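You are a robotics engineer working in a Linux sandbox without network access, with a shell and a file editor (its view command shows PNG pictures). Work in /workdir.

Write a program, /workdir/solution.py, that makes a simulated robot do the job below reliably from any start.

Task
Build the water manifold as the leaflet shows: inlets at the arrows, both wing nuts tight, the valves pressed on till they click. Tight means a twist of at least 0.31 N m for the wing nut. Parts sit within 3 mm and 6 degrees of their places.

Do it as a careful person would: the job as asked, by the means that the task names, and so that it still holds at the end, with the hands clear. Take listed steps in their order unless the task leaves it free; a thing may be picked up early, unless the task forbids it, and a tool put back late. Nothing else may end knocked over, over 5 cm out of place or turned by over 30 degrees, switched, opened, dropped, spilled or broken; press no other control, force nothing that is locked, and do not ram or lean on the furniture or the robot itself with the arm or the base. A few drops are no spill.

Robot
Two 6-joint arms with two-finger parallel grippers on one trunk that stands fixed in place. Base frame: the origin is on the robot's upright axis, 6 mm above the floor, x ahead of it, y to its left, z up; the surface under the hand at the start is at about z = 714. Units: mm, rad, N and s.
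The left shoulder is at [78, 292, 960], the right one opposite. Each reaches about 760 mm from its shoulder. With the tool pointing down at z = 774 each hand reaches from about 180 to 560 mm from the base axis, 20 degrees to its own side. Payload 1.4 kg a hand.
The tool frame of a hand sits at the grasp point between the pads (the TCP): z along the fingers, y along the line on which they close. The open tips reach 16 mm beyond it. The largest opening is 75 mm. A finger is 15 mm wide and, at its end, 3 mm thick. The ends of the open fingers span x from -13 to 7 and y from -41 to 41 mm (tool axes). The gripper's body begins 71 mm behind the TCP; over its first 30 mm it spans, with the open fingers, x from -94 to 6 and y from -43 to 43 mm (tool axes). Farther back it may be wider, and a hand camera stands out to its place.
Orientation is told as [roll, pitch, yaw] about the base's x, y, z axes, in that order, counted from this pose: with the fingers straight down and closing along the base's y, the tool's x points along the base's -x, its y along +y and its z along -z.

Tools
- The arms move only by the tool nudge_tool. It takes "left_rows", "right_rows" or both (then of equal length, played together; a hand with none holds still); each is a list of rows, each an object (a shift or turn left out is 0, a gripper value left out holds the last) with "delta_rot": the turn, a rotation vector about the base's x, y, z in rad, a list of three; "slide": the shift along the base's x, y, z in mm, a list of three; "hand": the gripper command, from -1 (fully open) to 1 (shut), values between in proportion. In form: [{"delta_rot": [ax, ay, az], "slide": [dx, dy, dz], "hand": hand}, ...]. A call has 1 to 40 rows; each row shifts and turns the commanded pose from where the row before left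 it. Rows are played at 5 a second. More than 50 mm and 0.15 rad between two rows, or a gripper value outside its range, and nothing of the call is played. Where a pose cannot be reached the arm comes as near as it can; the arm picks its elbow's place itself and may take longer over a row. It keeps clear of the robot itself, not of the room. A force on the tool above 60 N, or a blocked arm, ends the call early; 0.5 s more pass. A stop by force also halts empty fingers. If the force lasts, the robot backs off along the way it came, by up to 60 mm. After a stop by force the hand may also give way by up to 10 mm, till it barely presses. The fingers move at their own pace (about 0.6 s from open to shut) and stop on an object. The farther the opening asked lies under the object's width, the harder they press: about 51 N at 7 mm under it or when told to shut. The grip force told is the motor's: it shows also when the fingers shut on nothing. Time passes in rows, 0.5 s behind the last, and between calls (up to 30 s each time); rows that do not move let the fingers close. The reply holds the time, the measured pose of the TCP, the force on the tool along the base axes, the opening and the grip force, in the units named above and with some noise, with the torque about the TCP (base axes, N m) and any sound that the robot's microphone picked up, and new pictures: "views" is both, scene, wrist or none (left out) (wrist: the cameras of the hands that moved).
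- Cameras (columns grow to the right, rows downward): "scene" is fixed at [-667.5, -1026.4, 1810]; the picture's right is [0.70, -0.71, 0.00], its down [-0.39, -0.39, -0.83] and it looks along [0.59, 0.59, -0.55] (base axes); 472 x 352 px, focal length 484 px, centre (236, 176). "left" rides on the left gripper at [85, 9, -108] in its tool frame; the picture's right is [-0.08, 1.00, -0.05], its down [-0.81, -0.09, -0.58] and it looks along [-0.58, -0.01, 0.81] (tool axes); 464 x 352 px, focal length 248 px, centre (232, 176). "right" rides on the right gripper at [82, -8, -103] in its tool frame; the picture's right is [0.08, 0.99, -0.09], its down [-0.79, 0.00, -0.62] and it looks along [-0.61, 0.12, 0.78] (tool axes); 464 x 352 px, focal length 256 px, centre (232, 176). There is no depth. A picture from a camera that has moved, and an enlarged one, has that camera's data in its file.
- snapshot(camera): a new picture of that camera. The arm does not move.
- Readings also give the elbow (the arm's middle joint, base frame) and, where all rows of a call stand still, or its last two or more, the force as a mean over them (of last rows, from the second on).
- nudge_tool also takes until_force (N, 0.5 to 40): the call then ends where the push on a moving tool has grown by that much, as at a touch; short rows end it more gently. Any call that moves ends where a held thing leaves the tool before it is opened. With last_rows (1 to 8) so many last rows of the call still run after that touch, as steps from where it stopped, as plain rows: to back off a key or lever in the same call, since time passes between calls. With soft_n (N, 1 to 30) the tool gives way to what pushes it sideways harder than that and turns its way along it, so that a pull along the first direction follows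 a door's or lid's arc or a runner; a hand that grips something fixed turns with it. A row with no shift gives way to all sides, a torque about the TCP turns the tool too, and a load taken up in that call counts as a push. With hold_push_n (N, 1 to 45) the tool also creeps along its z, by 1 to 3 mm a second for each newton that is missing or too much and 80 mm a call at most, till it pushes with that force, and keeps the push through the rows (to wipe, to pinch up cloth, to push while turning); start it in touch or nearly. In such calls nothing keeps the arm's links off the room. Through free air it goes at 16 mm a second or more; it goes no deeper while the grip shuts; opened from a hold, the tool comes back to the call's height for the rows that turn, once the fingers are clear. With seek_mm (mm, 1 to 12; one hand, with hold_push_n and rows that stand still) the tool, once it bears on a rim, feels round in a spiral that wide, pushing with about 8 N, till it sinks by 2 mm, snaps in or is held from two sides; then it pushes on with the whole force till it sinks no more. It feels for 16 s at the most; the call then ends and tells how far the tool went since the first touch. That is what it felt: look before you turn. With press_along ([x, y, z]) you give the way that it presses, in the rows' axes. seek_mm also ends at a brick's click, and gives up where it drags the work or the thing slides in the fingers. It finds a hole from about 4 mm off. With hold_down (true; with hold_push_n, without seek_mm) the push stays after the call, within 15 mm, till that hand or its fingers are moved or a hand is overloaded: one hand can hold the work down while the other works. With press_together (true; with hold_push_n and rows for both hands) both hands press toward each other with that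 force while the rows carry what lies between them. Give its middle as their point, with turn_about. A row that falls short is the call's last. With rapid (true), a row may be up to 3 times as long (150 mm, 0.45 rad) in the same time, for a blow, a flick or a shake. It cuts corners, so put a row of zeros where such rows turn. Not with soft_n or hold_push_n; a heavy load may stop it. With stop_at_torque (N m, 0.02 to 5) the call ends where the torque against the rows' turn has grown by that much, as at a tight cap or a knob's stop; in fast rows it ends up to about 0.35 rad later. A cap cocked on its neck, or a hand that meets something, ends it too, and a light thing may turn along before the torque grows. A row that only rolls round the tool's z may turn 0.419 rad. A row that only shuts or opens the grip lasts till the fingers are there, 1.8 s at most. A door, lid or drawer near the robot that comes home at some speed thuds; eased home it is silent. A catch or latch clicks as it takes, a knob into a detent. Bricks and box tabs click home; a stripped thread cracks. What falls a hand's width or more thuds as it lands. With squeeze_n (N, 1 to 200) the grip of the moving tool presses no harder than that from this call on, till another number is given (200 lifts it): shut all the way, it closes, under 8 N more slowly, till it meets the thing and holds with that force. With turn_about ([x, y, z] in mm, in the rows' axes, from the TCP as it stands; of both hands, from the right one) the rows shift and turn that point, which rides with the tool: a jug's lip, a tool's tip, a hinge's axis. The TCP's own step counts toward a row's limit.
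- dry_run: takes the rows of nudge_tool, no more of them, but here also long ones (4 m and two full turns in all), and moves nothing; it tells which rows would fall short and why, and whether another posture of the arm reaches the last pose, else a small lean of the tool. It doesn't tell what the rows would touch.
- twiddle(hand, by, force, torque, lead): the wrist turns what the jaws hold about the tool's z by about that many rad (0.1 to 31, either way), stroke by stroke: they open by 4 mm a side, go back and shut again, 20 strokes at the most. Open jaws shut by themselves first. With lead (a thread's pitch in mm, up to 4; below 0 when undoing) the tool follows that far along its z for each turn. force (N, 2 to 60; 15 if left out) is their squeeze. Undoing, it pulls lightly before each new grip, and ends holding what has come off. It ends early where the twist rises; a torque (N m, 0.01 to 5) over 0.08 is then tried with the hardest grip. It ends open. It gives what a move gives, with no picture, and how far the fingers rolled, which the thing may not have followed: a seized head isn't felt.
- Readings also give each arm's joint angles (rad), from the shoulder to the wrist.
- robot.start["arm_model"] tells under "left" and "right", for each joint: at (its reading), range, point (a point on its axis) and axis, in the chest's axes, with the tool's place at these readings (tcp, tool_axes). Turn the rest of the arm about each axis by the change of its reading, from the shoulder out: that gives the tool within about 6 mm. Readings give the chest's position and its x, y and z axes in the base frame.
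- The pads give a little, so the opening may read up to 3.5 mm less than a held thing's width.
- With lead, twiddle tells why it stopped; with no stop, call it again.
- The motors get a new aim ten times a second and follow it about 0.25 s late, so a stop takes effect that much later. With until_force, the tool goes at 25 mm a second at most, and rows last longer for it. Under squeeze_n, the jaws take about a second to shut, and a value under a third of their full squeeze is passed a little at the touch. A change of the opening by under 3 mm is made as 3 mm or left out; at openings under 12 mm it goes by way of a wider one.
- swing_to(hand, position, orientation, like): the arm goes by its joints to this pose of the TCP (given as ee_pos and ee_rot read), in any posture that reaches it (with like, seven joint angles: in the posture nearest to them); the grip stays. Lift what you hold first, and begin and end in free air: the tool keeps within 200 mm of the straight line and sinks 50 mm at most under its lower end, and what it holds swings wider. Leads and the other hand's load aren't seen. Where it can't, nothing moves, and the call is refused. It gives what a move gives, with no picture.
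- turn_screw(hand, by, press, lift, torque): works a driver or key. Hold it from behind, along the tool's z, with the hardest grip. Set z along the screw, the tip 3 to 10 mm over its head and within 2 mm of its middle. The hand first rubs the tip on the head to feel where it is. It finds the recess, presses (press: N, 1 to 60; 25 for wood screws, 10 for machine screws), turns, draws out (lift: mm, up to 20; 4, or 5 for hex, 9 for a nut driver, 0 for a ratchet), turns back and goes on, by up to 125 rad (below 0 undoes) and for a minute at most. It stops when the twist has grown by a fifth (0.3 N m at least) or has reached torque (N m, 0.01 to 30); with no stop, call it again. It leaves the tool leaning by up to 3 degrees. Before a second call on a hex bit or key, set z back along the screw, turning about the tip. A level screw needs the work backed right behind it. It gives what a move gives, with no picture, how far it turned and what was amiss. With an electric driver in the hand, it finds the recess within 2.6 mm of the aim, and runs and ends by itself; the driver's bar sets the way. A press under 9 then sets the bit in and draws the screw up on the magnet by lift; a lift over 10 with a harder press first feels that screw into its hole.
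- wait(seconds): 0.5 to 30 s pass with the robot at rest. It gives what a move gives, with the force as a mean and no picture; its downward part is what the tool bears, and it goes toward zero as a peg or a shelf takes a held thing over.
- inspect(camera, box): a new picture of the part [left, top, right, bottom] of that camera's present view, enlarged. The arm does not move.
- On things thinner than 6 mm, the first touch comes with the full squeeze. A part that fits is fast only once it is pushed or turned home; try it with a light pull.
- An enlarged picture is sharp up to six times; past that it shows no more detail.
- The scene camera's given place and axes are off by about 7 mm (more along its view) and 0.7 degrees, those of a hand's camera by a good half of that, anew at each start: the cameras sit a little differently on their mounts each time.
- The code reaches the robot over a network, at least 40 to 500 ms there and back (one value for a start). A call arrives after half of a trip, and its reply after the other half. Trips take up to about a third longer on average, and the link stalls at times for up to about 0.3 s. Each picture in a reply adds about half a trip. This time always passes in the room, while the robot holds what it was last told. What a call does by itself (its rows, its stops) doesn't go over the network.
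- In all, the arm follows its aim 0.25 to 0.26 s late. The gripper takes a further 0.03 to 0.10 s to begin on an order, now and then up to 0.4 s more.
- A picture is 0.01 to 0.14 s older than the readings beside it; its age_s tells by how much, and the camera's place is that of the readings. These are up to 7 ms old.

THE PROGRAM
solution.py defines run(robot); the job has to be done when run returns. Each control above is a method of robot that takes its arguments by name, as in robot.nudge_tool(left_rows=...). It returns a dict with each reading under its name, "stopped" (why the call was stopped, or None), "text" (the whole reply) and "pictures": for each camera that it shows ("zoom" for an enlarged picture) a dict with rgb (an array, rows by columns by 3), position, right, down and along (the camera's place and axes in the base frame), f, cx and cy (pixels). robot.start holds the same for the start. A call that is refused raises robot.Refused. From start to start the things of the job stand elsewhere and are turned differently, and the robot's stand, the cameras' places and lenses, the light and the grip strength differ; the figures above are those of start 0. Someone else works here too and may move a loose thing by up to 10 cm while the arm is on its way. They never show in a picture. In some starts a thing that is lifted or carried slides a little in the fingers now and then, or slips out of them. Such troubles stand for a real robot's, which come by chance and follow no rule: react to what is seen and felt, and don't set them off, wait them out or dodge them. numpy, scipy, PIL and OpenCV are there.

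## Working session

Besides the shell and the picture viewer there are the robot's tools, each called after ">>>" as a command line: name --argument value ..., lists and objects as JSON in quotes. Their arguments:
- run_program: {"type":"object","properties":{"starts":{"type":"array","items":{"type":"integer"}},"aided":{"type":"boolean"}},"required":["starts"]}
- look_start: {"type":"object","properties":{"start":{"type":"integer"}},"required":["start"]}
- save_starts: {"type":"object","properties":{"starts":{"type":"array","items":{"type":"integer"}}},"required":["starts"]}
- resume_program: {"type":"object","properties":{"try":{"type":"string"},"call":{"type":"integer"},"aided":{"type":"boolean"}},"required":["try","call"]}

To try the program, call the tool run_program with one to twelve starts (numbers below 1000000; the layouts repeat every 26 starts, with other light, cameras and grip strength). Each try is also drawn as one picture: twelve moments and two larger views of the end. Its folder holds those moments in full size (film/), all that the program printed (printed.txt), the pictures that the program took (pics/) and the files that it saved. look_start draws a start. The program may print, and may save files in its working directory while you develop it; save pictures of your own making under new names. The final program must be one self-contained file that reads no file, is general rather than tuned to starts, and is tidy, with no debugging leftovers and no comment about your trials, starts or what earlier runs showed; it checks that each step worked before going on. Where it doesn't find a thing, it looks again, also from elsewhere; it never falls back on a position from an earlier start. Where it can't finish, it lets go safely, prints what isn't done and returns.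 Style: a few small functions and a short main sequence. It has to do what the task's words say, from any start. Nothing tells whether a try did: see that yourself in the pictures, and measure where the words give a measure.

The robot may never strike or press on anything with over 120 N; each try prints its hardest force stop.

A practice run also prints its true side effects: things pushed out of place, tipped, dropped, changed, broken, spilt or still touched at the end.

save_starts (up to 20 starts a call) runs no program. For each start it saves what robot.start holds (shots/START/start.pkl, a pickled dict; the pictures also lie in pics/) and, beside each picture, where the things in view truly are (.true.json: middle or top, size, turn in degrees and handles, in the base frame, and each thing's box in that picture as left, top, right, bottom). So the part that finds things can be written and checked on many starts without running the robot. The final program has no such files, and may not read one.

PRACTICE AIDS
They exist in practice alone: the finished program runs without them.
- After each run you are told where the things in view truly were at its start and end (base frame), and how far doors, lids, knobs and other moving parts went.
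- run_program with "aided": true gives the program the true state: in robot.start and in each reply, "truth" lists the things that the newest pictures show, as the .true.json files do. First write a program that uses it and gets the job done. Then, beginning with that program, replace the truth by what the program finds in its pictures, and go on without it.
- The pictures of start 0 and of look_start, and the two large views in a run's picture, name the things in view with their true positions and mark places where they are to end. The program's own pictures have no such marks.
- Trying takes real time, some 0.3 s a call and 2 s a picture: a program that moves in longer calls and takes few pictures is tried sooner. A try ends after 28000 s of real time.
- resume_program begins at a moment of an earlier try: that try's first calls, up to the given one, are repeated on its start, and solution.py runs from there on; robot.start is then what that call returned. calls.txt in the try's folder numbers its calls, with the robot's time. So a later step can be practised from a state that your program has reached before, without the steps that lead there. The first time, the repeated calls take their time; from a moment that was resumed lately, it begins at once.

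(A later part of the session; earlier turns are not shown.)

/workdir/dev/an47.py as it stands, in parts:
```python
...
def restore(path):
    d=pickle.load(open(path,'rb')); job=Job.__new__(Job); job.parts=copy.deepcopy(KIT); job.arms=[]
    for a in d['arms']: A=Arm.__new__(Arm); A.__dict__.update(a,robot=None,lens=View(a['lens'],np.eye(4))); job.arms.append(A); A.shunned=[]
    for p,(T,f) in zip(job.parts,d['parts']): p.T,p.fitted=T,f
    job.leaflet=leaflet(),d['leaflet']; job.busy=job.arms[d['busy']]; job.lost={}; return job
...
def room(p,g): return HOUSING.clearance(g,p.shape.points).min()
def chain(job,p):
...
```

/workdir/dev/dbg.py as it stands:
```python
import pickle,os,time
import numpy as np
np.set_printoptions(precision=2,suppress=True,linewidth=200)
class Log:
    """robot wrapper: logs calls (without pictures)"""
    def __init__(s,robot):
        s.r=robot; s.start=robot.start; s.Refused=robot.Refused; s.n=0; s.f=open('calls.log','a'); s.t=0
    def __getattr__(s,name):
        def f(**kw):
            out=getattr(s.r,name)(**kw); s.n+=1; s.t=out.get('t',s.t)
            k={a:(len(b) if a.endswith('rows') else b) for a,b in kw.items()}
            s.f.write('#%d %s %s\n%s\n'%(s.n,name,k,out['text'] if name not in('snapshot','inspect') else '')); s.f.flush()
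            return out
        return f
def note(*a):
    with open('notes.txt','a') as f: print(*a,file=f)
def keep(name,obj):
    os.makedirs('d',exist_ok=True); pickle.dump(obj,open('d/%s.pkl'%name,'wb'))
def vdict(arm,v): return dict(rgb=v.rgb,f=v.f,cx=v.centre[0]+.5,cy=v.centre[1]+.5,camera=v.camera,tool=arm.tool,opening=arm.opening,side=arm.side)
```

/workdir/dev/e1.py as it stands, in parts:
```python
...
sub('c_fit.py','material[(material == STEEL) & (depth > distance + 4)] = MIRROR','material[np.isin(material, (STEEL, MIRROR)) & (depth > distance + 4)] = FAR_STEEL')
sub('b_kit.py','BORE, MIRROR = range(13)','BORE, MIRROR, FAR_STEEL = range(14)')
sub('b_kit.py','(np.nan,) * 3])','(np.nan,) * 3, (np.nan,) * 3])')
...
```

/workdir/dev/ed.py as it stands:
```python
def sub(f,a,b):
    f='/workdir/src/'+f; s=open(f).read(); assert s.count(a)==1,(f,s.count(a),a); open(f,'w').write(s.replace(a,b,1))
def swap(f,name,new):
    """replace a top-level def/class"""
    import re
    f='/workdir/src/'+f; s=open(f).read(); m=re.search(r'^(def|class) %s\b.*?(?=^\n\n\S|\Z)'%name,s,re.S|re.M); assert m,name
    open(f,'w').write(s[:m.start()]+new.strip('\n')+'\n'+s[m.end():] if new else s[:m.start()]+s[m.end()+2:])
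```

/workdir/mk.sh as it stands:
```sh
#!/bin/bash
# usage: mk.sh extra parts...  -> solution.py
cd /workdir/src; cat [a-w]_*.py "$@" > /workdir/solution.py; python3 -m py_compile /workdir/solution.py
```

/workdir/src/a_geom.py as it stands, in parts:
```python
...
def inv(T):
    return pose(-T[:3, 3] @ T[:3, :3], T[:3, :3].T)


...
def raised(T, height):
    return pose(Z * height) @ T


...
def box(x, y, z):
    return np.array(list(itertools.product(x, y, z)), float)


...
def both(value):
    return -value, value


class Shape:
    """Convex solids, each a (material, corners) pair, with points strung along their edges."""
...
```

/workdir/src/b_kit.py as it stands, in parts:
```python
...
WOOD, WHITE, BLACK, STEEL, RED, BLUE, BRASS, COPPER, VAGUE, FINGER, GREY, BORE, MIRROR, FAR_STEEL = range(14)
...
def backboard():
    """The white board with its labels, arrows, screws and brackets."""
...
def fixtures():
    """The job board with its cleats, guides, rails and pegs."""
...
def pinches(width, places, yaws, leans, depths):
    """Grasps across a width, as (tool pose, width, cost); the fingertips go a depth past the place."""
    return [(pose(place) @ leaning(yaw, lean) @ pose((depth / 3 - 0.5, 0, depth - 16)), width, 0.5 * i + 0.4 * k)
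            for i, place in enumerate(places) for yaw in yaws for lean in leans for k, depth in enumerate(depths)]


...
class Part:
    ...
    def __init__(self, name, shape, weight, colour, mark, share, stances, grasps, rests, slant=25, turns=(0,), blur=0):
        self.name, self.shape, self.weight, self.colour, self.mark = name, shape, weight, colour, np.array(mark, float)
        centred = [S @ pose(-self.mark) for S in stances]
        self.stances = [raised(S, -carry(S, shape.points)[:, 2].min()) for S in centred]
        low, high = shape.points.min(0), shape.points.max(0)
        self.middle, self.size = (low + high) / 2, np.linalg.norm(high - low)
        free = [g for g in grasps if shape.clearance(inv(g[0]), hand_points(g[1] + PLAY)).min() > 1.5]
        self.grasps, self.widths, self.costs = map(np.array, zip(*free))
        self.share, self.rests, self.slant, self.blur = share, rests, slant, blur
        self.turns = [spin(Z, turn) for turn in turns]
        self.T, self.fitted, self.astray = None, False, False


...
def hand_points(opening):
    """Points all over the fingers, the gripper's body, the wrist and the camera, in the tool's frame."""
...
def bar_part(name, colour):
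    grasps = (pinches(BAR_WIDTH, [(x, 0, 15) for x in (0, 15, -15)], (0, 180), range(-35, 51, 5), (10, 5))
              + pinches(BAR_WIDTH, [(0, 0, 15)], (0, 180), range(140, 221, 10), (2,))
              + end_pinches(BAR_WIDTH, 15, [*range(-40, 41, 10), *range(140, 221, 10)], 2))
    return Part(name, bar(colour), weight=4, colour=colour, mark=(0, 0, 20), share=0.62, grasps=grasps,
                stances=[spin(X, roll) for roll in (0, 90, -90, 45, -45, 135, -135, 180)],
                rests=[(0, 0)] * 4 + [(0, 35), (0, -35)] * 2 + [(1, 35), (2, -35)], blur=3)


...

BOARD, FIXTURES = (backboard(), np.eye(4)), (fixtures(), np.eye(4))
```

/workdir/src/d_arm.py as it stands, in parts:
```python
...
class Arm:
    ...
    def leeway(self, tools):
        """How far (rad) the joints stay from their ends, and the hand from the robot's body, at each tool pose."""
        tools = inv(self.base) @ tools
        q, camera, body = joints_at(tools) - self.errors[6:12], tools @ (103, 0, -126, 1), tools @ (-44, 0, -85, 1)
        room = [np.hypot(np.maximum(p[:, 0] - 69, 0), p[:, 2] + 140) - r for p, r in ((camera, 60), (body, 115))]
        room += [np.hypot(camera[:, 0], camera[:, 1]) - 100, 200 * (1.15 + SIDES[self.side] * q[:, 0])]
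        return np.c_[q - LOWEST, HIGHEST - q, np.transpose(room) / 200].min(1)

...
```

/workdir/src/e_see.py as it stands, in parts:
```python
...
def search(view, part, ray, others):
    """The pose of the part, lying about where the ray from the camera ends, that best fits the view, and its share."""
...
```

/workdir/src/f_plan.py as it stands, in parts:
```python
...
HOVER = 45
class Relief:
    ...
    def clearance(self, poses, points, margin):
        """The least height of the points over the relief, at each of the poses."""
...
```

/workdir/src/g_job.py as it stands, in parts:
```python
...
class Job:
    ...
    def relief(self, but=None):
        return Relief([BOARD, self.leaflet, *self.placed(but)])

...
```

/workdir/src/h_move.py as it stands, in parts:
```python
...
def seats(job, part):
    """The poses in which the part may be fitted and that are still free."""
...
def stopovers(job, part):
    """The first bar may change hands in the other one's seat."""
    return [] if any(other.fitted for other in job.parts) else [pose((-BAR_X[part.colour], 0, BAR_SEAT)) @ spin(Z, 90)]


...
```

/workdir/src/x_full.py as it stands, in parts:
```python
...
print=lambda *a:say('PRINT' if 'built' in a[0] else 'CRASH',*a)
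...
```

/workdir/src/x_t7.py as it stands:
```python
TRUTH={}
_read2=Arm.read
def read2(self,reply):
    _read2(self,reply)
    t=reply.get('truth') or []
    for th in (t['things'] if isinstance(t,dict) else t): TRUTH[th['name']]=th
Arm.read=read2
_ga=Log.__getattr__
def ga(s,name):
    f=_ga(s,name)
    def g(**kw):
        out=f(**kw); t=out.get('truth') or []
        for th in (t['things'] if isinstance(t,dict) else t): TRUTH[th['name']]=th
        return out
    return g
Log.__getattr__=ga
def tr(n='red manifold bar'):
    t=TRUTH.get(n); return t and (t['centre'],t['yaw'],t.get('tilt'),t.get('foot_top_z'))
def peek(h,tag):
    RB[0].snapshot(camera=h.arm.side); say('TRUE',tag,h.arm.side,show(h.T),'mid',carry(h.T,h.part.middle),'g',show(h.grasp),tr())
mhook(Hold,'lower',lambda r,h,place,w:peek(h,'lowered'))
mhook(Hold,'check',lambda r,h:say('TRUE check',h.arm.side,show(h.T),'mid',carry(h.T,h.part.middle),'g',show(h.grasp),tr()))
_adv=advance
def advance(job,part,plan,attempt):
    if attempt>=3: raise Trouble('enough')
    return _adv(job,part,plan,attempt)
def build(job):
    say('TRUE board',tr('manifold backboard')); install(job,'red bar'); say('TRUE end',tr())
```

```bash
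cd /workdir/dev && cat > an50.py <<'E'
from an47 import *
job=restore('/workdir/runs/054_start163/d/cp_0.pkl'); p=job.parts[0]; rel=job.relief(p); seat=seats(job,p)[0]; stop=stopovers(job,p)[0]; arm=job.arms[0]
for x in (15,20,25,30,35,40):
  for depth in (10,5):
    row=[]
    for lean in (42,45,48,50):
        g=pinches(30,[(x,0,15)],(180,),(lean,),(depth,))[0][0]; T=(seat@g)[None]; S=(stop@g)[None]
        row.append('%d: %.2f/%.2f c%.0f s%.0f h%.0f p%.0f |'%(lean,arm.leeway(T)[0],arm.leeway(raised(T,HOVER))[0],rel.clearance(T,hand_points(38),1)[0],rel.clearance(S,hand_points(38),1)[0],room(p,g),p.shape.clearance(inv(g),hand_points(38)).min()))
    print(x,depth,*row)
E
python3 an50.py
```

```text
15 10 42: -0.23/-0.23 c9 s9 h8 p4 | 45: -0.23/-0.23 c9 s9 h4 p4 | 48: 0.06/-0.05 c9 s9 h-0 p4 | 50: 0.16/0.09 c4 s4 h-3 p2 |
15 5 42: -0.23/-0.23 c14 s14 h13 p4 | 45: -0.23/-0.23 c13 s13 h9 p4 | 48: 0.09/-0.03 c13 s13 h5 p4 | 50: 0.18/0.11 c8 s8 h2 p4 |
20 10 42: -0.23/-0.23 c9 s9 h11 p4 | 45: -0.10/-0.23 c9 s9 h7 p4 | 48: 0.11/0.02 c9 s9 h4 p4 | 50: 0.20/0.14 c4 s4 h1 p2 |
20 5 42: -0.23/-0.23 c14 s14 h16 p4 | 45: -0.06/-0.23 c13 s13 h12 p4 | 48: 0.13/0.04 c13 s13 h9 p4 | 50: 0.22/0.15 c8 s8 h6 p4 |
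25 10 42: -0.23/-0.23 c9 s9 h15 p4 | 45: -0.00/-0.23 c9 s9 h11 p4 | 48: 0.16/0.08 c9 s9 h7 p4 | 50: 0.24/0.18 c4 s4 h5 p4 |
25 5 42: -0.23/-0.23 c14 s14 h20 p4 | 45: 0.02/-0.23 c13 s13 h16 p4 | 48: 0.18/0.09 c13 s13 h12 p4 | 50: 0.25/0.19 c8 s8 h10 p4 |
30 10 42: -0.23/-0.23 c9 s9 h18 p4 | 45: 0.06/-0.08 c8 s8 h14 p4 | 48: 0.20/0.13 c0 s0 h11 p4 | 50: 0.27/0.22 c-5 s-5 h9 p4 |
30 5 42: -0.23/-0.23 c14 s14 h23 p4 | 45: 0.08/-0.07 c13 s13 h19 p4 | 48: 0.21/0.14 c5 s5 h16 p4 | 50: 0.28/0.22 c-1 s-1 h14 p4 |
35 10 42: -0.10/-0.23 c9 s9 h21 p4 | 45: 0.11/0.00 c8 s8 h18 p4 | 48: 0.23/0.17 c0 s0 h15 p4 | 50: 0.30/0.25 c-5 s-5 h13 p4 |
35 5 42: -0.07/-0.23 c14 s14 h26 p4 | 45: 0.13/0.01 c11 s11 h23 p4 | 48: 0.25/0.18 c5 s5 h20 p4 | 50: 0.31/0.26 c-1 s-1 h18 p4 |
40 10 42: -0.01/-0.23 c9 s9 h25 p4 | 45: 0.16/0.06 c7 s7 h21 p4 | 48: 0.27/0.21 c0 s0 h18 p4 | 50: 0.33/0.28 c-5 s-5 h17 p4 |
40 5 42: 0.01/-0.23 c14 s14 h30 p4 | 45: 0.17/0.07 c11 s11 h26 p4 | 48: 0.28/0.21 c5 s5 h23 p4 | 50: 0.34/0.29 c-1 s-1 h22 p4 |
```

```bash
cd /workdir/dev && python3 - <<'E'
from ed import *
sub('b_kit.py','''        self.grasps, self.widths, self.costs = map(np.array, zip(*free))
''','''        free = [g for g in free if CAMERA.clearance(g[0], shape.points).min() > 6]
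        self.grasps, self.widths, self.costs = map(np.array, zip(*free))
''')
sub('b_kit.py','''for x in (0, 15, -15)], (0, 180), range(-35, 51, 5), (10, 5))''','''for x in (0, 15, -15, 25)], (0, 180), range(-35, 51, 5), (10, 5))''')
sub('b_kit.py','''BOARD, FIXTURES = (backboard(), np.eye(4)), (fixtures(), np.eye(4))
''','''BOARD, FIXTURES = (backboard(), np.eye(4)), (fixtures(), np.eye(4))
CAMERA = Shape([(VAGUE, box((62, 122), both(32), (-90, -150)))], 50)    # its housing, in the tool's frame
''')
E
cat > an51.py <<'E'
from an47 import *
by={}
for f in sorted(glob.glob('/workdir/runs/0[45]*/d/cp_0.pkl')): by[int(re.search(r'start(\d+)',f)[1])%26]=f
items=sorted(by.items())+[(107,f) for f in glob.glob('/workdir/runs/060*/d/cp_0.pkl')]
for L,f in items[int(sys.argv[1])::2]:
    job=restore(f); txt=[]
    for p in job.parts[:2]:
        if p.T is not None: txt.append(chain(job,p))
        p.T,p.fitted=seats(job,p)[0],True
    print(L,' | '.join(txt),flush=True)
E
export OMP_NUM_THREADS=1 OPENBLAS_NUM_THREADS=1 && (python3 an51.py 0 > /tmp/b0.txt 2>&1 & python3 an51.py 1 > /tmp/b1.txt 2>&1; wait); diff <(cat /tmp/a0.txt /tmp/a1.txt | sort -n | sed 's/ *(same)//; s/ *==>.*//') <(cat /tmp/b0.txt /tmp/b1.txt | sort -n) | grep '^[<>]'; cd .. && diff -r src old/src_059 | head -20; ./mk.sh x_dbg.py x_full.py x_t7.py
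```

```text
< 7 28.4 r45/10>stop l50/-2>seat | 0.7 r5/30>seat
> 7 35.0 r45/10>stop l50/10>seat | 0.7 r5/30>seat
< 11 4.6 l25/30>seat | 0.3 r0/30>seat
> 11 4.5 l15/30>seat | 0.3 r0/30>seat
< 13 6.6 r45/5>stop l0/30>seat | 0.2 r0/30>seat
> 13 7.4 r45/10>stop l0/30>seat | 0.2 r0/30>seat
< 15 6.4 r45/5>stop r20/30>seat | 0.3 r0/30>seat
> 15 6.6 l5/30>rest r25/30>seat | 0.3 r0/30>seat
< 25 5.0 l5/30>rest l5/30>seat | 0.4 r0/30>seat
> 25 4.6 l15/30>seat | 0.4 r0/30>seat
> 107 34.9 r45/10>stop l50/10>seat | 0.7 r5/30>seat
> 107 34.9 r45/10>stop l50/10>seat | 0.7 r5/30>seat
> 107 34.9 r45/10>stop l50/10>seat | 0.7 r5/30>seat
> 107 34.9 r45/10>stop l50/10>seat | 0.7 r5/30>seat
diff -r src/b_kit.py old/src_059/b_kit.py
159d158
<         free = [g for g in free if CAMERA.clearance(g[0], shape.points).min() > 6]
181c180
<     grasps = (pinches(BAR_WIDTH, [(x, 0, 15) for x in (0, 15, -15, 25)], (0, 180), range(-35, 51, 5), (10, 5))
---
>     grasps = (pinches(BAR_WIDTH, [(x, 0, 15) for x in (0, 15, -15)], (0, 180), range(-35, 51, 5), (10, 5))
223d221
< CAMERA = Shape([(VAGUE, box((62, 122), both(32), (-90, -150)))], 50)    # its housing, in the tool's frame
Only in src: x_t7.py
```

>>> run_program --starts '[117865,4167,33,59,11,25,13,15]' --aided true

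```text
start 117865: the program ran to its end; ended at 364 s after 188 calls; force stops 0; side effects: none; picture: runs/061_start117865/film.png
truly, at the start (base frame, mm): red manifold bar middle [528.0, 140.0, 756.0], turned -175.0 degrees; blue manifold bar middle [564.0, -269.0, 756.0], turned -175.0 degrees; clamp strap middle [565.0, 219.0, 745.0], turned 129.0 degrees; clamp strap middle [618.0, -311.0, 745.0], turned 96.0 degrees; wing nut middle [407.0, 257.0, 740.0], turned -41.0 degrees; wing nut middle [456.0, -328.0, 740.0], turned -123.0 degrees; red valve middle [480.0, 333.0, 727.0], turned 164.0 degrees; red valve middle [570.0, 318.0, 731.0], turned 110.0 degrees; blue valve middle [585.0, -402.0, 759.0], turned -70.0 degrees; blue valve middle [679.0, -435.0, 727.0], turned -83.0 degrees; work light middle [333.0, -757.0, 886.0], turned -39.0 degrees; manifold backboard middle [546.0, -65.0, 767.0], turned -85.0 degrees; work light battery middle [247.0, -867.0, 1032.0], turned -39.0 degrees; manifold job board middle [546.0, -65.0, 730.0], turned -85.0 degrees
truly, at the end (base frame, mm): red manifold bar middle [587.0, -54.0, 779.0], turned -85.0 degrees; blue manifold bar middle [564.0, -268.0, 756.0], turned -175.0 degrees; clamp strap middle [565.0, 219.0, 742.0], turned 129.0 degrees; clamp strap middle [618.0, -311.0, 745.0], turned 96.0 degrees; wing nut middle [457.0, -326.0, 739.0], turned -123.0 degrees; red valve middle [480.0, 333.0, 727.0], turned 164.0 degrees; red valve middle [570.0, 318.0, 731.0], turned 110.0 degrees; blue valve middle [585.0, -401.0, 759.0], turned -70.0 degrees; blue valve middle [679.0, -435.0, 727.0], turned -83.0 degrees; work light switch middle [319.0, -774.0, 1064.0], turned to 25.0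 degrees (shut -25.0, open 25.0)
truly, parts that move: work light switch turns from -25 (shut) to 25 (open) degrees: 25 at the start, 25 to 25 on the way, 25 at the end

start 4167: the program ran to its end; ended at 291 s after 145 calls; force stops 0; side effects: none; picture: runs/061_start4167/film.png
truly, at the start (base frame, mm): red manifold bar middle [528.0, 140.0, 756.0], turned -175.0 degrees; blue manifold bar middle [564.0, -269.0, 756.0], turned -175.0 degrees; clamp strap middle [565.0, 219.0, 742.0], turned 129.0 degrees; clamp strap middle [618.0, -311.0, 745.0], turned 96.0 degrees; wing nut middle [424.0, 259.0, 739.0], turned -111.0 degrees; wing nut middle [487.0, -331.0, 739.0], turned -171.0 degrees; red valve middle [484.0, 338.0, 727.0], turned 159.0 degrees; red valve middle [553.0, 375.0, 727.0], turned -87.0 degrees; blue valve middle [585.0, -402.0, 759.0], turned -70.0 degrees; blue valve middle [686.0, -447.0, 727.0], turned -86.0 degrees; work light middle [333.0, -757.0, 886.0], turned -39.0 degrees
truly, at the end (base frame, mm): red manifold bar middle [587.0, -52.0, 779.0], turned -85.0 degrees; blue manifold bar middle [564.0, -269.0, 756.0], turned -175.0 degrees; clamp strap middle [565.0, 219.0, 742.0], turned 129.0 degrees; clamp strap middle [618.0, -311.0, 745.0], turned 96.0 degrees; wing nut middle [487.0, -331.0, 739.0], turned -171.0 degrees; red valve middle [484.0, 338.0, 727.0], turned 159.0 degrees; red valve middle [553.0, 375.0, 727.0], turned -87.0 degrees; blue valve middle [585.0, -401.0, 759.0], turned -70.0 degrees; blue valve middle [686.0, -447.0, 727.0], turned -86.0 degrees; work light switch middle [320.0, -774.0, 1064.0], turned to 25.0 degrees (shut -25.0, open 25.0)
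truly, parts that move: work light switch turns from -25 (shut) to 25 (open) degrees: 25 at the start, 25 to 25 on the way, 25 at the end

start 33: the program ran to its end; ended at 537 s after 270 calls; force stops 0; side effects: none; picture: runs/061_start33/film.png
truly, at the start (base frame, mm): red manifold bar middle [528.0, 140.0, 756.0], turned -175.0 degrees; blue manifold bar middle [564.0, -269.0, 756.0], turned -175.0 degrees; clamp strap middle [565.0, 219.0, 742.0], turned 129.0 degrees; clamp strap middle [618.0, -311.0, 745.0], turned 96.0 degrees; wing nut middle [407.0, 257.0, 740.0], turned -41.0 degrees; wing nut middle [456.0, -328.0, 740.0], turned -123.0 degrees; red valve middle [482.0, 332.0, 727.0], turned 160.0 degrees; red valve middle [552.0, 367.0, 727.0], turned -83.0 degrees; blue valve middle [585.0, -402.0, 759.0], turned -70.0 degrees; blue valve middle [687.0, -445.0, 727.0], turned -93.0 degrees; work light middle [333.0, -757.0, 886.0], turned -39.0 degrees
truly, at the end (base frame, mm): red manifold bar middle [587.0, -53.0, 779.0], turned -85.0 degrees; blue manifold bar middle [564.0, -269.0, 756.0], turned -175.0 degrees; clamp strap middle [565.0, 219.0, 742.0], turned 129.0 degrees; clamp strap middle [618.0, -311.0, 745.0], turned 96.0 degrees; wing nut middle [457.0, -326.0, 739.0], turned -123.0 degrees; red valve middle [552.0, 367.0, 727.0], turned -83.0 degrees; blue valve middle [585.0, -402.0, 759.0], turned -70.0 degrees; blue valve middle [687.0, -445.0, 727.0], turned -93.0 degrees
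truly, parts that move: work light switch turns from -25 (shut) to 25 (open) degrees: 25 at the start, 25 to 25 on the way, 25 at the end

start 59: the program ran to its end; ended at 480 s after 217 calls; force stops 0; side effects: none; picture: runs/061_start59/film.png
truly, at the start (base frame, mm): red manifold bar middle [528.0, 140.0, 756.0], turned -175.0 degrees; blue manifold bar middle [564.0, -269.0, 756.0], turned -175.0 degrees; clamp strap middle [565.0, 219.0, 742.0], turned 129.0 degrees; clamp strap middle [618.0, -311.0, 745.0], turned 96.0 degrees; wing nut middle [425.0, 261.0, 740.0], turned -111.0 degrees; wing nut middle [484.0, -331.0, 740.0], turned -171.0 degrees; red valve middle [477.0, 331.0, 727.0], turned 167.0 degrees; red valve middle [550.0, 361.0, 727.0], turned -78.0 degrees; blue valve middle [585.0, -402.0, 759.0], turned -70.0 degrees; blue valve middle [683.0, -441.0, 727.0], turned -92.0 degrees; work light middle [333.0, -757.0, 886.0], turned -39.0 degrees
truly, at the end (base frame, mm): red manifold bar middle [586.0, -49.0, 779.0], turned -85.0 degrees; blue manifold bar middle [563.0, -266.0, 756.0], turned -175.0 degrees; clamp strap middle [564.0, 222.0, 742.0], turned 129.0 degrees; clamp strap middle [617.0, -309.0, 745.0], turned 96.0 degrees; wing nut middle [425.0, 266.0, 739.0], turned -111.0 degrees; wing nut middle [485.0, -328.0, 739.0], turned -171.0 degrees; red valve middle [477.0, 331.0, 727.0], turned 167.0 degrees; red valve middle [550.0, 361.0, 727.0], turned -78.0 degrees; blue valve middle [584.0, -399.0, 759.0], turned -70.0 degrees; blue valve middle [683.0, -441.0, 727.0], turned -92.0 degrees; work light switch middle [319.0, -774.0, 1064.0], turned to 25.0 degrees (shut -25.0, open 25.0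)
truly, parts that move: work light switch turns from -25 (shut) to 25 (open) degrees: 25 at the start, 25 to 25 on the way, 25 at the end

start 11: the program ran to its end; ended at 197 s after 99 calls; force stops 0; side effects: none; picture: runs/061_start11/film.png
truly, at the start (base frame, mm): red manifold bar middle [408.0, 257.0, 764.0], turned -179.0 degrees; blue manifold bar middle [413.0, -153.0, 764.0], turned -179.0 degrees; clamp strap middle [430.0, 306.0, 754.0], turned 86.0 degrees; clamp strap middle [459.0, -209.0, 754.0], turned 90.0 degrees; wing nut middle [367.0, 424.0, 733.0], turned -151.0 degrees; wing nut middle [324.0, -229.0, 748.0], turned -165.0 degrees; red valve middle [411.0, 361.0, 751.0], turned -45.0 degrees; red valve middle [526.0, 433.0, 739.0], turned 115.0 degrees; blue valve middle [393.0, -256.0, 751.0], turned -169.0 degrees; blue valve middle [536.0, -283.0, 750.0], turned 80.0 degrees; manifold backboard middle [410.0, 52.0, 776.0], turned -89.0 degrees; manifold job board middle [410.0, 52.0, 738.0], turned -89.0 degrees
truly, at the end (base frame, mm): red manifold bar middle [452.0, 61.0, 787.0], turned -89.0 degrees; blue manifold bar middle [413.0, -153.0, 764.0], turned -179.0 degrees; clamp strap middle [430.0, 306.0, 754.0], turned 86.0 degrees; clamp strap middle [459.0, -209.0, 754.0], turned 90.0 degrees; wing nut middle [322.0, -230.0, 748.0], turned -165.0 degrees; red valve middle [411.0, 361.0, 751.0], turned -45.0 degrees; red valve middle [526.0, 433.0, 739.0], turned 115.0 degrees; blue valve middle [393.0, -256.0, 751.0], turned -169.0 degrees; blue valve middle [536.0, -283.0, 750.0], turned 80.0 degrees; work light battery middle [52.0, -726.0, 1041.0], turned -43.0 degrees; work light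 middle [146.0, -623.0, 895.0], turned -43.0 degrees

start 25: the program ran to its end; ended at 250 s after 111 calls; force stops 0; side effects: none; picture: runs/061_start25/film.png
truly, at the start (base frame, mm): red manifold bar middle [451.0, 242.0, 767.0], turned -178.0 degrees; blue manifold bar middle [468.0, -167.0, 767.0], turned -178.0 degrees; clamp strap middle [491.0, 314.0, 754.0], turned -109.0 degrees; clamp strap middle [514.0, -217.0, 757.0], turned 84.0 degrees; wing nut middle [374.0, 310.0, 751.0], turned -175.0 degrees; wing nut middle [375.0, -251.0, 751.0], turned -34.0 degrees; red valve middle [426.0, 431.0, 739.0], turned -167.0 degrees; red valve middle [507.0, 423.0, 739.0], turned 107.0 degrees; blue valve middle [490.0, -273.0, 771.0], turned -79.0 degrees; blue valve middle [549.0, -275.0, 771.0], turned -107.0 degrees; work light middle [213.0, -644.0, 898.0], turned -42.0 degrees; manifold backboard middle [460.0, 37.0, 779.0], turned -88.0 degrees; manifold job board middle [460.0, 37.0, 741.0], turned -88.0 degrees; work light battery middle [123.0, -750.0, 1044.0], turned -42.0 degrees
truly, at the end (base frame, mm): red manifold bar middle [502.0, 48.0, 790.0], turned -88.0 degrees; blue manifold bar middle [468.0, -167.0, 767.0], turned -178.0 degrees; clamp strap middle [491.0, 314.0, 753.0], turned -109.0 degrees; clamp strap middle [514.0, -217.0, 757.0], turned 84.0 degrees; wing nut middle [375.0, -251.0, 751.0], turned -34.0 degrees; red valve middle [426.0, 431.0, 739.0], turned -167.0 degrees; red valve middle [507.0, 423.0, 739.0], turned 107.0 degrees; blue valve middle [490.0, -273.0, 771.0], turned -79.0 degrees; blue valve middle [549.0, -275.0, 771.0], turned -107.0 degrees; work light battery middle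 [123.0, -750.0, 1044.0], turned -42.0 degrees; work light middle [213.0, -644.0, 898.0], turned -42.0 degrees

start 13: the program ran to its end; ended at 318 s after 164 calls; force stops 0; side effects: none; picture: runs/061_start13/film.png
truly, at the start (base frame, mm): red manifold bar middle [392.0, 212.0, 755.0], turned -177.0 degrees; blue manifold bar middle [416.0, -197.0, 755.0], turned -177.0 degrees; clamp strap middle [425.0, 282.0, 745.0], turned 95.0 degrees; clamp strap middle [442.0, -250.0, 743.0], turned 110.0 degrees; wing nut middle [315.0, 387.0, 724.0], turned 155.0 degrees; wing nut middle [315.0, -261.0, 739.0], turned -150.0 degrees; red valve middle [438.0, 420.0, 727.0], turned -180.0 degrees; red valve middle [522.0, 379.0, 731.0], turned 46.0 degrees; blue valve middle [458.0, -297.0, 759.0], turned -81.0 degrees; blue valve middle [561.0, -300.0, 738.0], turned 38.0 degrees; work light middle [170.0, -679.0, 885.0], turned -41.0 degrees; manifold backboard middle [404.0, 8.0, 766.0], turned -87.0 degrees; manifold job board middle [404.0, 8.0, 729.0], turned -87.0 degrees
truly, at the end (base frame, mm): red manifold bar middle [445.0, 18.0, 778.0], turned -87.0 degrees; blue manifold bar middle [416.0, -197.0, 755.0], turned -177.0 degrees; clamp strap middle [425.0, 282.0, 745.0], turned 95.0 degrees; clamp strap middle [442.0, -250.0, 743.0], turned 110.0 degrees; wing nut middle [317.0, -260.0, 739.0], turned -151.0 degrees; red valve middle [438.0, 420.0, 727.0], turned -180.0 degrees; red valve middle [522.0, 379.0, 731.0], turned 46.0 degrees; blue valve middle [458.0, -297.0, 759.0], turned -81.0 degrees; blue valve middle [561.0, -300.0, 737.0], turned 39.0 degrees; work light middle [170.0, -679.0, 885.0], turned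 -41.0 degrees

start 15: the program ran to its end; ended at 237 s after 124 calls; force stops 0; side effects: none; picture: runs/061_start15/film.png
truly, at the start (base frame, mm): red manifold bar middle [483.0, 174.0, 758.0], turned -178.0 degrees; blue manifold bar middle [498.0, -236.0, 758.0], turned -178.0 degrees; clamp strap middle [524.0, 257.0, 744.0], turned 85.0 degrees; clamp strap middle [549.0, -304.0, 747.0], turned 89.0 degrees; wing nut middle [474.0, 344.0, 727.0], turned -7.0 degrees; wing nut middle [414.0, -331.0, 742.0], turned -161.0 degrees; red valve middle [537.0, 356.0, 730.0], turned -134.0 degrees; red valve middle [625.0, 354.0, 729.0], turned -101.0 degrees; blue valve middle [533.0, -352.0, 761.0], turned -88.0 degrees; blue valve middle [612.0, -375.0, 747.0], turned -145.0 degrees; work light middle [243.0, -712.0, 888.0], turned -42.0 degrees
truly, at the end (base frame, mm): red manifold bar middle [532.0, -21.0, 781.0], turned -88.0 degrees; blue manifold bar middle [498.0, -236.0, 758.0], turned -178.0 degrees; clamp strap middle [524.0, 257.0, 744.0], turned 85.0 degrees; clamp strap middle [549.0, -304.0, 747.0], turned 89.0 degrees; wing nut middle [474.0, 344.0, 727.0], turned -7.0 degrees; wing nut middle [414.0, -331.0, 742.0], turned -161.0 degrees; red valve middle [537.0, 356.0, 730.0], turned -134.0 degrees; red valve middle [625.0, 354.0, 729.0], turned -101.0 degrees; blue valve middle [533.0, -352.0, 761.0], turned -88.0 degrees; blue valve middle [612.0, -375.0, 747.0], turned -145.0 degrees; work light middle [243.0, -712.0, 888.0], turned -42.0 degrees
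```

```bash
cd /workdir; for d in runs/060_* runs/061_*; do n=$d/notes.txt; echo "$d lowerings $(grep -c 'TRUE lowered' $n) inserts-failed $(grep -c 'insert False' $n) sight-failed $(grep -c 'sight failed' $n) sights $(grep -c 'sight [lr]' $n) descend-failed $(grep -c 'descend failed' $n) $(grep -c FITTED $n)"; done; for s in 33 59; do echo == $s; grep -E "TRUE|take|insert|descend|FITTED|TEXT|CRASH|sight f" runs/061_start$s/notes.txt | awk '/take red bar \(.left/{p=1} p' | sed 's/\.0\b//g; s/ mid \[[^]]*\]//; s/TRUE //' | cut -c1-170 | head -28; done
```

```text
runs/060_start117865 lowerings 6 inserts-failed 0 sight-failed 5 sights 24 descend-failed 4 1
runs/060_start33 lowerings 3 inserts-failed 0 sight-failed 3 sights 23 descend-failed 2 1
runs/060_start4167 lowerings 3 inserts-failed 0 sight-failed 0 sights 26 descend-failed 2 1
runs/060_start59 lowerings 3 inserts-failed 0 sight-failed 1 sights 26 descend-failed 4 1
runs/061_start11 lowerings 1 inserts-failed 0 sight-failed 0 sights 21 descend-failed 0 1
runs/061_start117865 lowerings 4 inserts-failed 0 sight-failed 0 sights 27 descend-failed 5 1
runs/061_start13 lowerings 2 inserts-failed 0 sight-failed 1 sights 29 descend-failed 0 1
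runs/061_start15 lowerings 2 inserts-failed 0 sight-failed 3 sights 21 descend-failed 0 1
runs/061_start25 lowerings 1 inserts-failed 0 sight-failed 0 sights 24 descend-failed 0 1
runs/061_start33 lowerings 7 inserts-failed 0 sight-failed 0 sights 32 descend-failed 5 1
runs/061_start4167 lowerings 2 inserts-failed 0 sight-failed 0 sights 24 descend-failed 1 1
runs/061_start59 lowerings 6 inserts-failed 0 sight-failed 3 sights 28 descend-failed 5 0
== 33
#204 t423 take red bar ('left', '[23.7 -0 22.5 179.6 45 -0.2]', 30, 29.8, '[-46.8 26 74.5 -179.4 45.1 89.8]')
#206 t423 check left [-46.1 4.1 52.2 0.2 0.6 89.8] g [21.3 0.2 22.5 -180 44.2 -0.2] ([499, -59, 805], -85, 1, [781, 829])
#209 t425 check left [-40.1 -0.2 65.1 -0.5 0.3 90.1] g [21.4 0.1 22.4 180 44.2 -0.2] ([505, -62, 819], -85, 1, [794, 843])
#217 t439 descend failed [0.5 1.4 1.9 0.4 -0.2 0.3]
#226 t462 lowered left [-41.5 0.6 23.9 0.2 0 90.1] g [21.4 0.1 22.4 180 44.2 -0.2] ([503, -62, 779], -85, 1, [755, 803])
#226 t462 insert True [0.5 0.6 1.1 -0 0.2 0.1]
#239 t481 take red bar ('left', '[34.6 -0 21.5 179.9 49.7 0.2]', 30, 29.8, '[-43.2 37.6 76.7 -179.4 49 90.4]')
#241 t481 check left [-44 2.9 55.1 0.6 0.9 90.2] g [34.7 0.1 20.5 180 47.8 -0.1] ([501, -59, 806], -85, 1, [780, 831])
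#244 t486 check left [41.3 3.1 74 0.2 -0.3 90.6] g [34.7 0.1 20.4 180 47.7 -0.2] ([584, -50, 825], -85, 2, [798, 853])
#247 t489 check left [39.6 1.9 55.6 0.6 -0.3 90.2] g [34.9 0.2 20.3 180 47.6 -0.3] ([583, -51, 807], -85, 2, [778, 836])
#255 t504 descend failed [-1 2.6 -4 0.8 0.4 0.3]
#263 t524 lowered left [43 0.2 24.6 0.1 0.4 90] g [34.9 0.2 20.3 180 47.6 -0.3] ([587, -53, 779], -85, 0, [755, 802])
#263 t524 insert True [1 0.2 1.8 -0.4 0.1 0]
#269 t530 FITTED red bar
#269 t530 end ([587, -53, 779], -85, 0, [755, 802])
== 59
#116 t243 take red bar ('left', '[33.8 0 22.3 179.8 50.1 -0.2]', 30, 29.8, '[-43.9 37.7 57.4 179.8 49.5 89.3]')
#117 t243 sight failed
#118 t243 check left [-44.2 2.5 34.1 -0.2 -0.7 89.8] g [35.5 -0.2 22.9 180 50.2 -0.3] ([501, -58, 785], -85, 2, [758, 813])
#119 t247 TEXT stopped in row 9 (left hand): the held thing left the tool []
#120 t248 CRASH A red bar slipped from the fingers; looking for it.
#133 t304 take red bar ('left', '[33.9 -0 20.8 -180 50.1 -0.1]', 30, 29.8, '[-45.3 53.6 75.2 -178.9 40.1 91.2]')
#135 t304 check left [-44.3 21.7 45 0.9 -11 90.8] g [35.6 -0.3 20.4 -180 50.4 -0.2] ([498, -41, 802], -84, 11, [755, 849])
#138 t310 check left [37.8 17.2 45.8 1.8 -4.4 92.1] g [36 -0.1 20.6 180 50.3 -0.3] ([580, -35, 802], -83, 4, [769, 835])
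#141 t314 check left [40.2 13 53.7 1.2 -3.4 91.7] g [35.5 -0.2 20.3 -180 50.2 -0.3] ([582, -39, 809], -83, 3, [779, 840])
#144 t317 check left [41.2 10.6 54.1 0.5 -3.1 91.2] g [35.5 -0.2 20.3 -180 50.2 -0.3] ([583, -41, 810], -84, 3, [780, 840])
#152 t334 descend failed [2.4 1.1 4.6 0.4 -0.6 0.4]
#158 t353 lowered left [43.3 -1 35.8 -0.8 -0.4 90.4] g [35.5 -0.2 20.3 -180 50.2 -0.3] ([586, -52, 789], -85, 5, [756, 823])
#161 t356 check left [40.5 3.7 41.3 0.1 -8.4 89.8] g [36.7 -0.7 25.1 -180 57.5 0.2] ([585, -50, 805], -85, 5, [770, 839])
#169 t374 descend failed [2.9 0.2 6 0.3 -0.8 0.5]
#177 t398 lowered left [38.6 5 24.4 1.5 -1.6 90.8] g [36.7 -0.7 25.1 -180 57.5 0.2] ([584, -51, 790], -84, 6, [754, 826])
#180 t401 check left [39 7.8 36.4 1.5 -9.9 90.3] g [35.3 -1 24 -180 65.5 0.3] ([585, -47, 799], -84, 6, [762, 837])
#188 t419 descend failed [4.6 -3.7 7.7 -1.2 -1.7 -0.4]
#195 t440 lowered left [50.6 -2.6 54.4 -2.3 0.8 90.2] g [35.3 -1 24 -180 65.5 0.3] ([595, -52, 818], -85, 3, [790, 846])
#197 t443 sight failed
#198 t443 check left [48.4 -5.6 71.5 -2.3 1.3 90.1] g [35.3 -1 24 -180 65.5 0.3] ([592, -54, 833], -85, 3, [804, 862])
#206 t460 descend failed [3.5 0.1 6.6 0.2 -0.6 0.5]
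#210 t466 lowered left [39.9 1.9 22.7 0.2 -0.4 90.2] g [35.3 -1 24 -180 65.5 0.3] ([586, -50, 787], -85, 0, [763, 811])
#210 t466 insert True [-2.1 1.9 -0.1 0.4 0.2 0.2]
#215 t472 sight failed
#216 t472 CRASH Stopped: enough. Not fitted: red bar, blue bar, strap, strap, wing nut, wing nut, red valve, red valve, blue valve, blue valve
```

```bash
cd /workdir && ./mk.sh && cp -r src old/src_062 && cp solution.py old/solution_062.py && md5sum solution.py && diff solution.py old/solution_059.py; awk 'length>120' solution.py | wc -l; grep -cE "dbg|pickle|truth|imwrite" solution.py; python3 - <<'E'
import glob,re,random
tried={int(m[1]) for d in glob.glob('/workdir/runs/*')+glob.glob('/workdir/shots/*') if (m:=re.search(r'(?:start|shots/)(\d+)',d))}
r=random.SystemRandom(); out=[]
for L in (7,11,25,13,15,24,14,3,19,22,18,7):
    while (n:=26*r.randrange(100,38000)+L) in tried: pass
    out.append(n)
print(out)
E
```

```text
8b17cefbf41c7f92ec806a83306eb722  solution.py
304d303
<         free = [g for g in free if CAMERA.clearance(g[0], shape.points).min() > 6]
326c325
<     grasps = (pinches(BAR_WIDTH, [(x, 0, 15) for x in (0, 15, -15, 25)], (0, 180), range(-35, 51, 5), (10, 5))
---
>     grasps = (pinches(BAR_WIDTH, [(x, 0, 15) for x in (0, 15, -15)], (0, 180), range(-35, 51, 5), (10, 5))
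368d366
< CAMERA = Shape([(VAGUE, box((62, 122), both(32), (-90, -150)))], 50)    # its housing, in the tool's frame
0
0
[438809, 663453, 187173, 579007, 855233, 971098, 905490, 643763, 508995, 734548, 634340, 844747]
```

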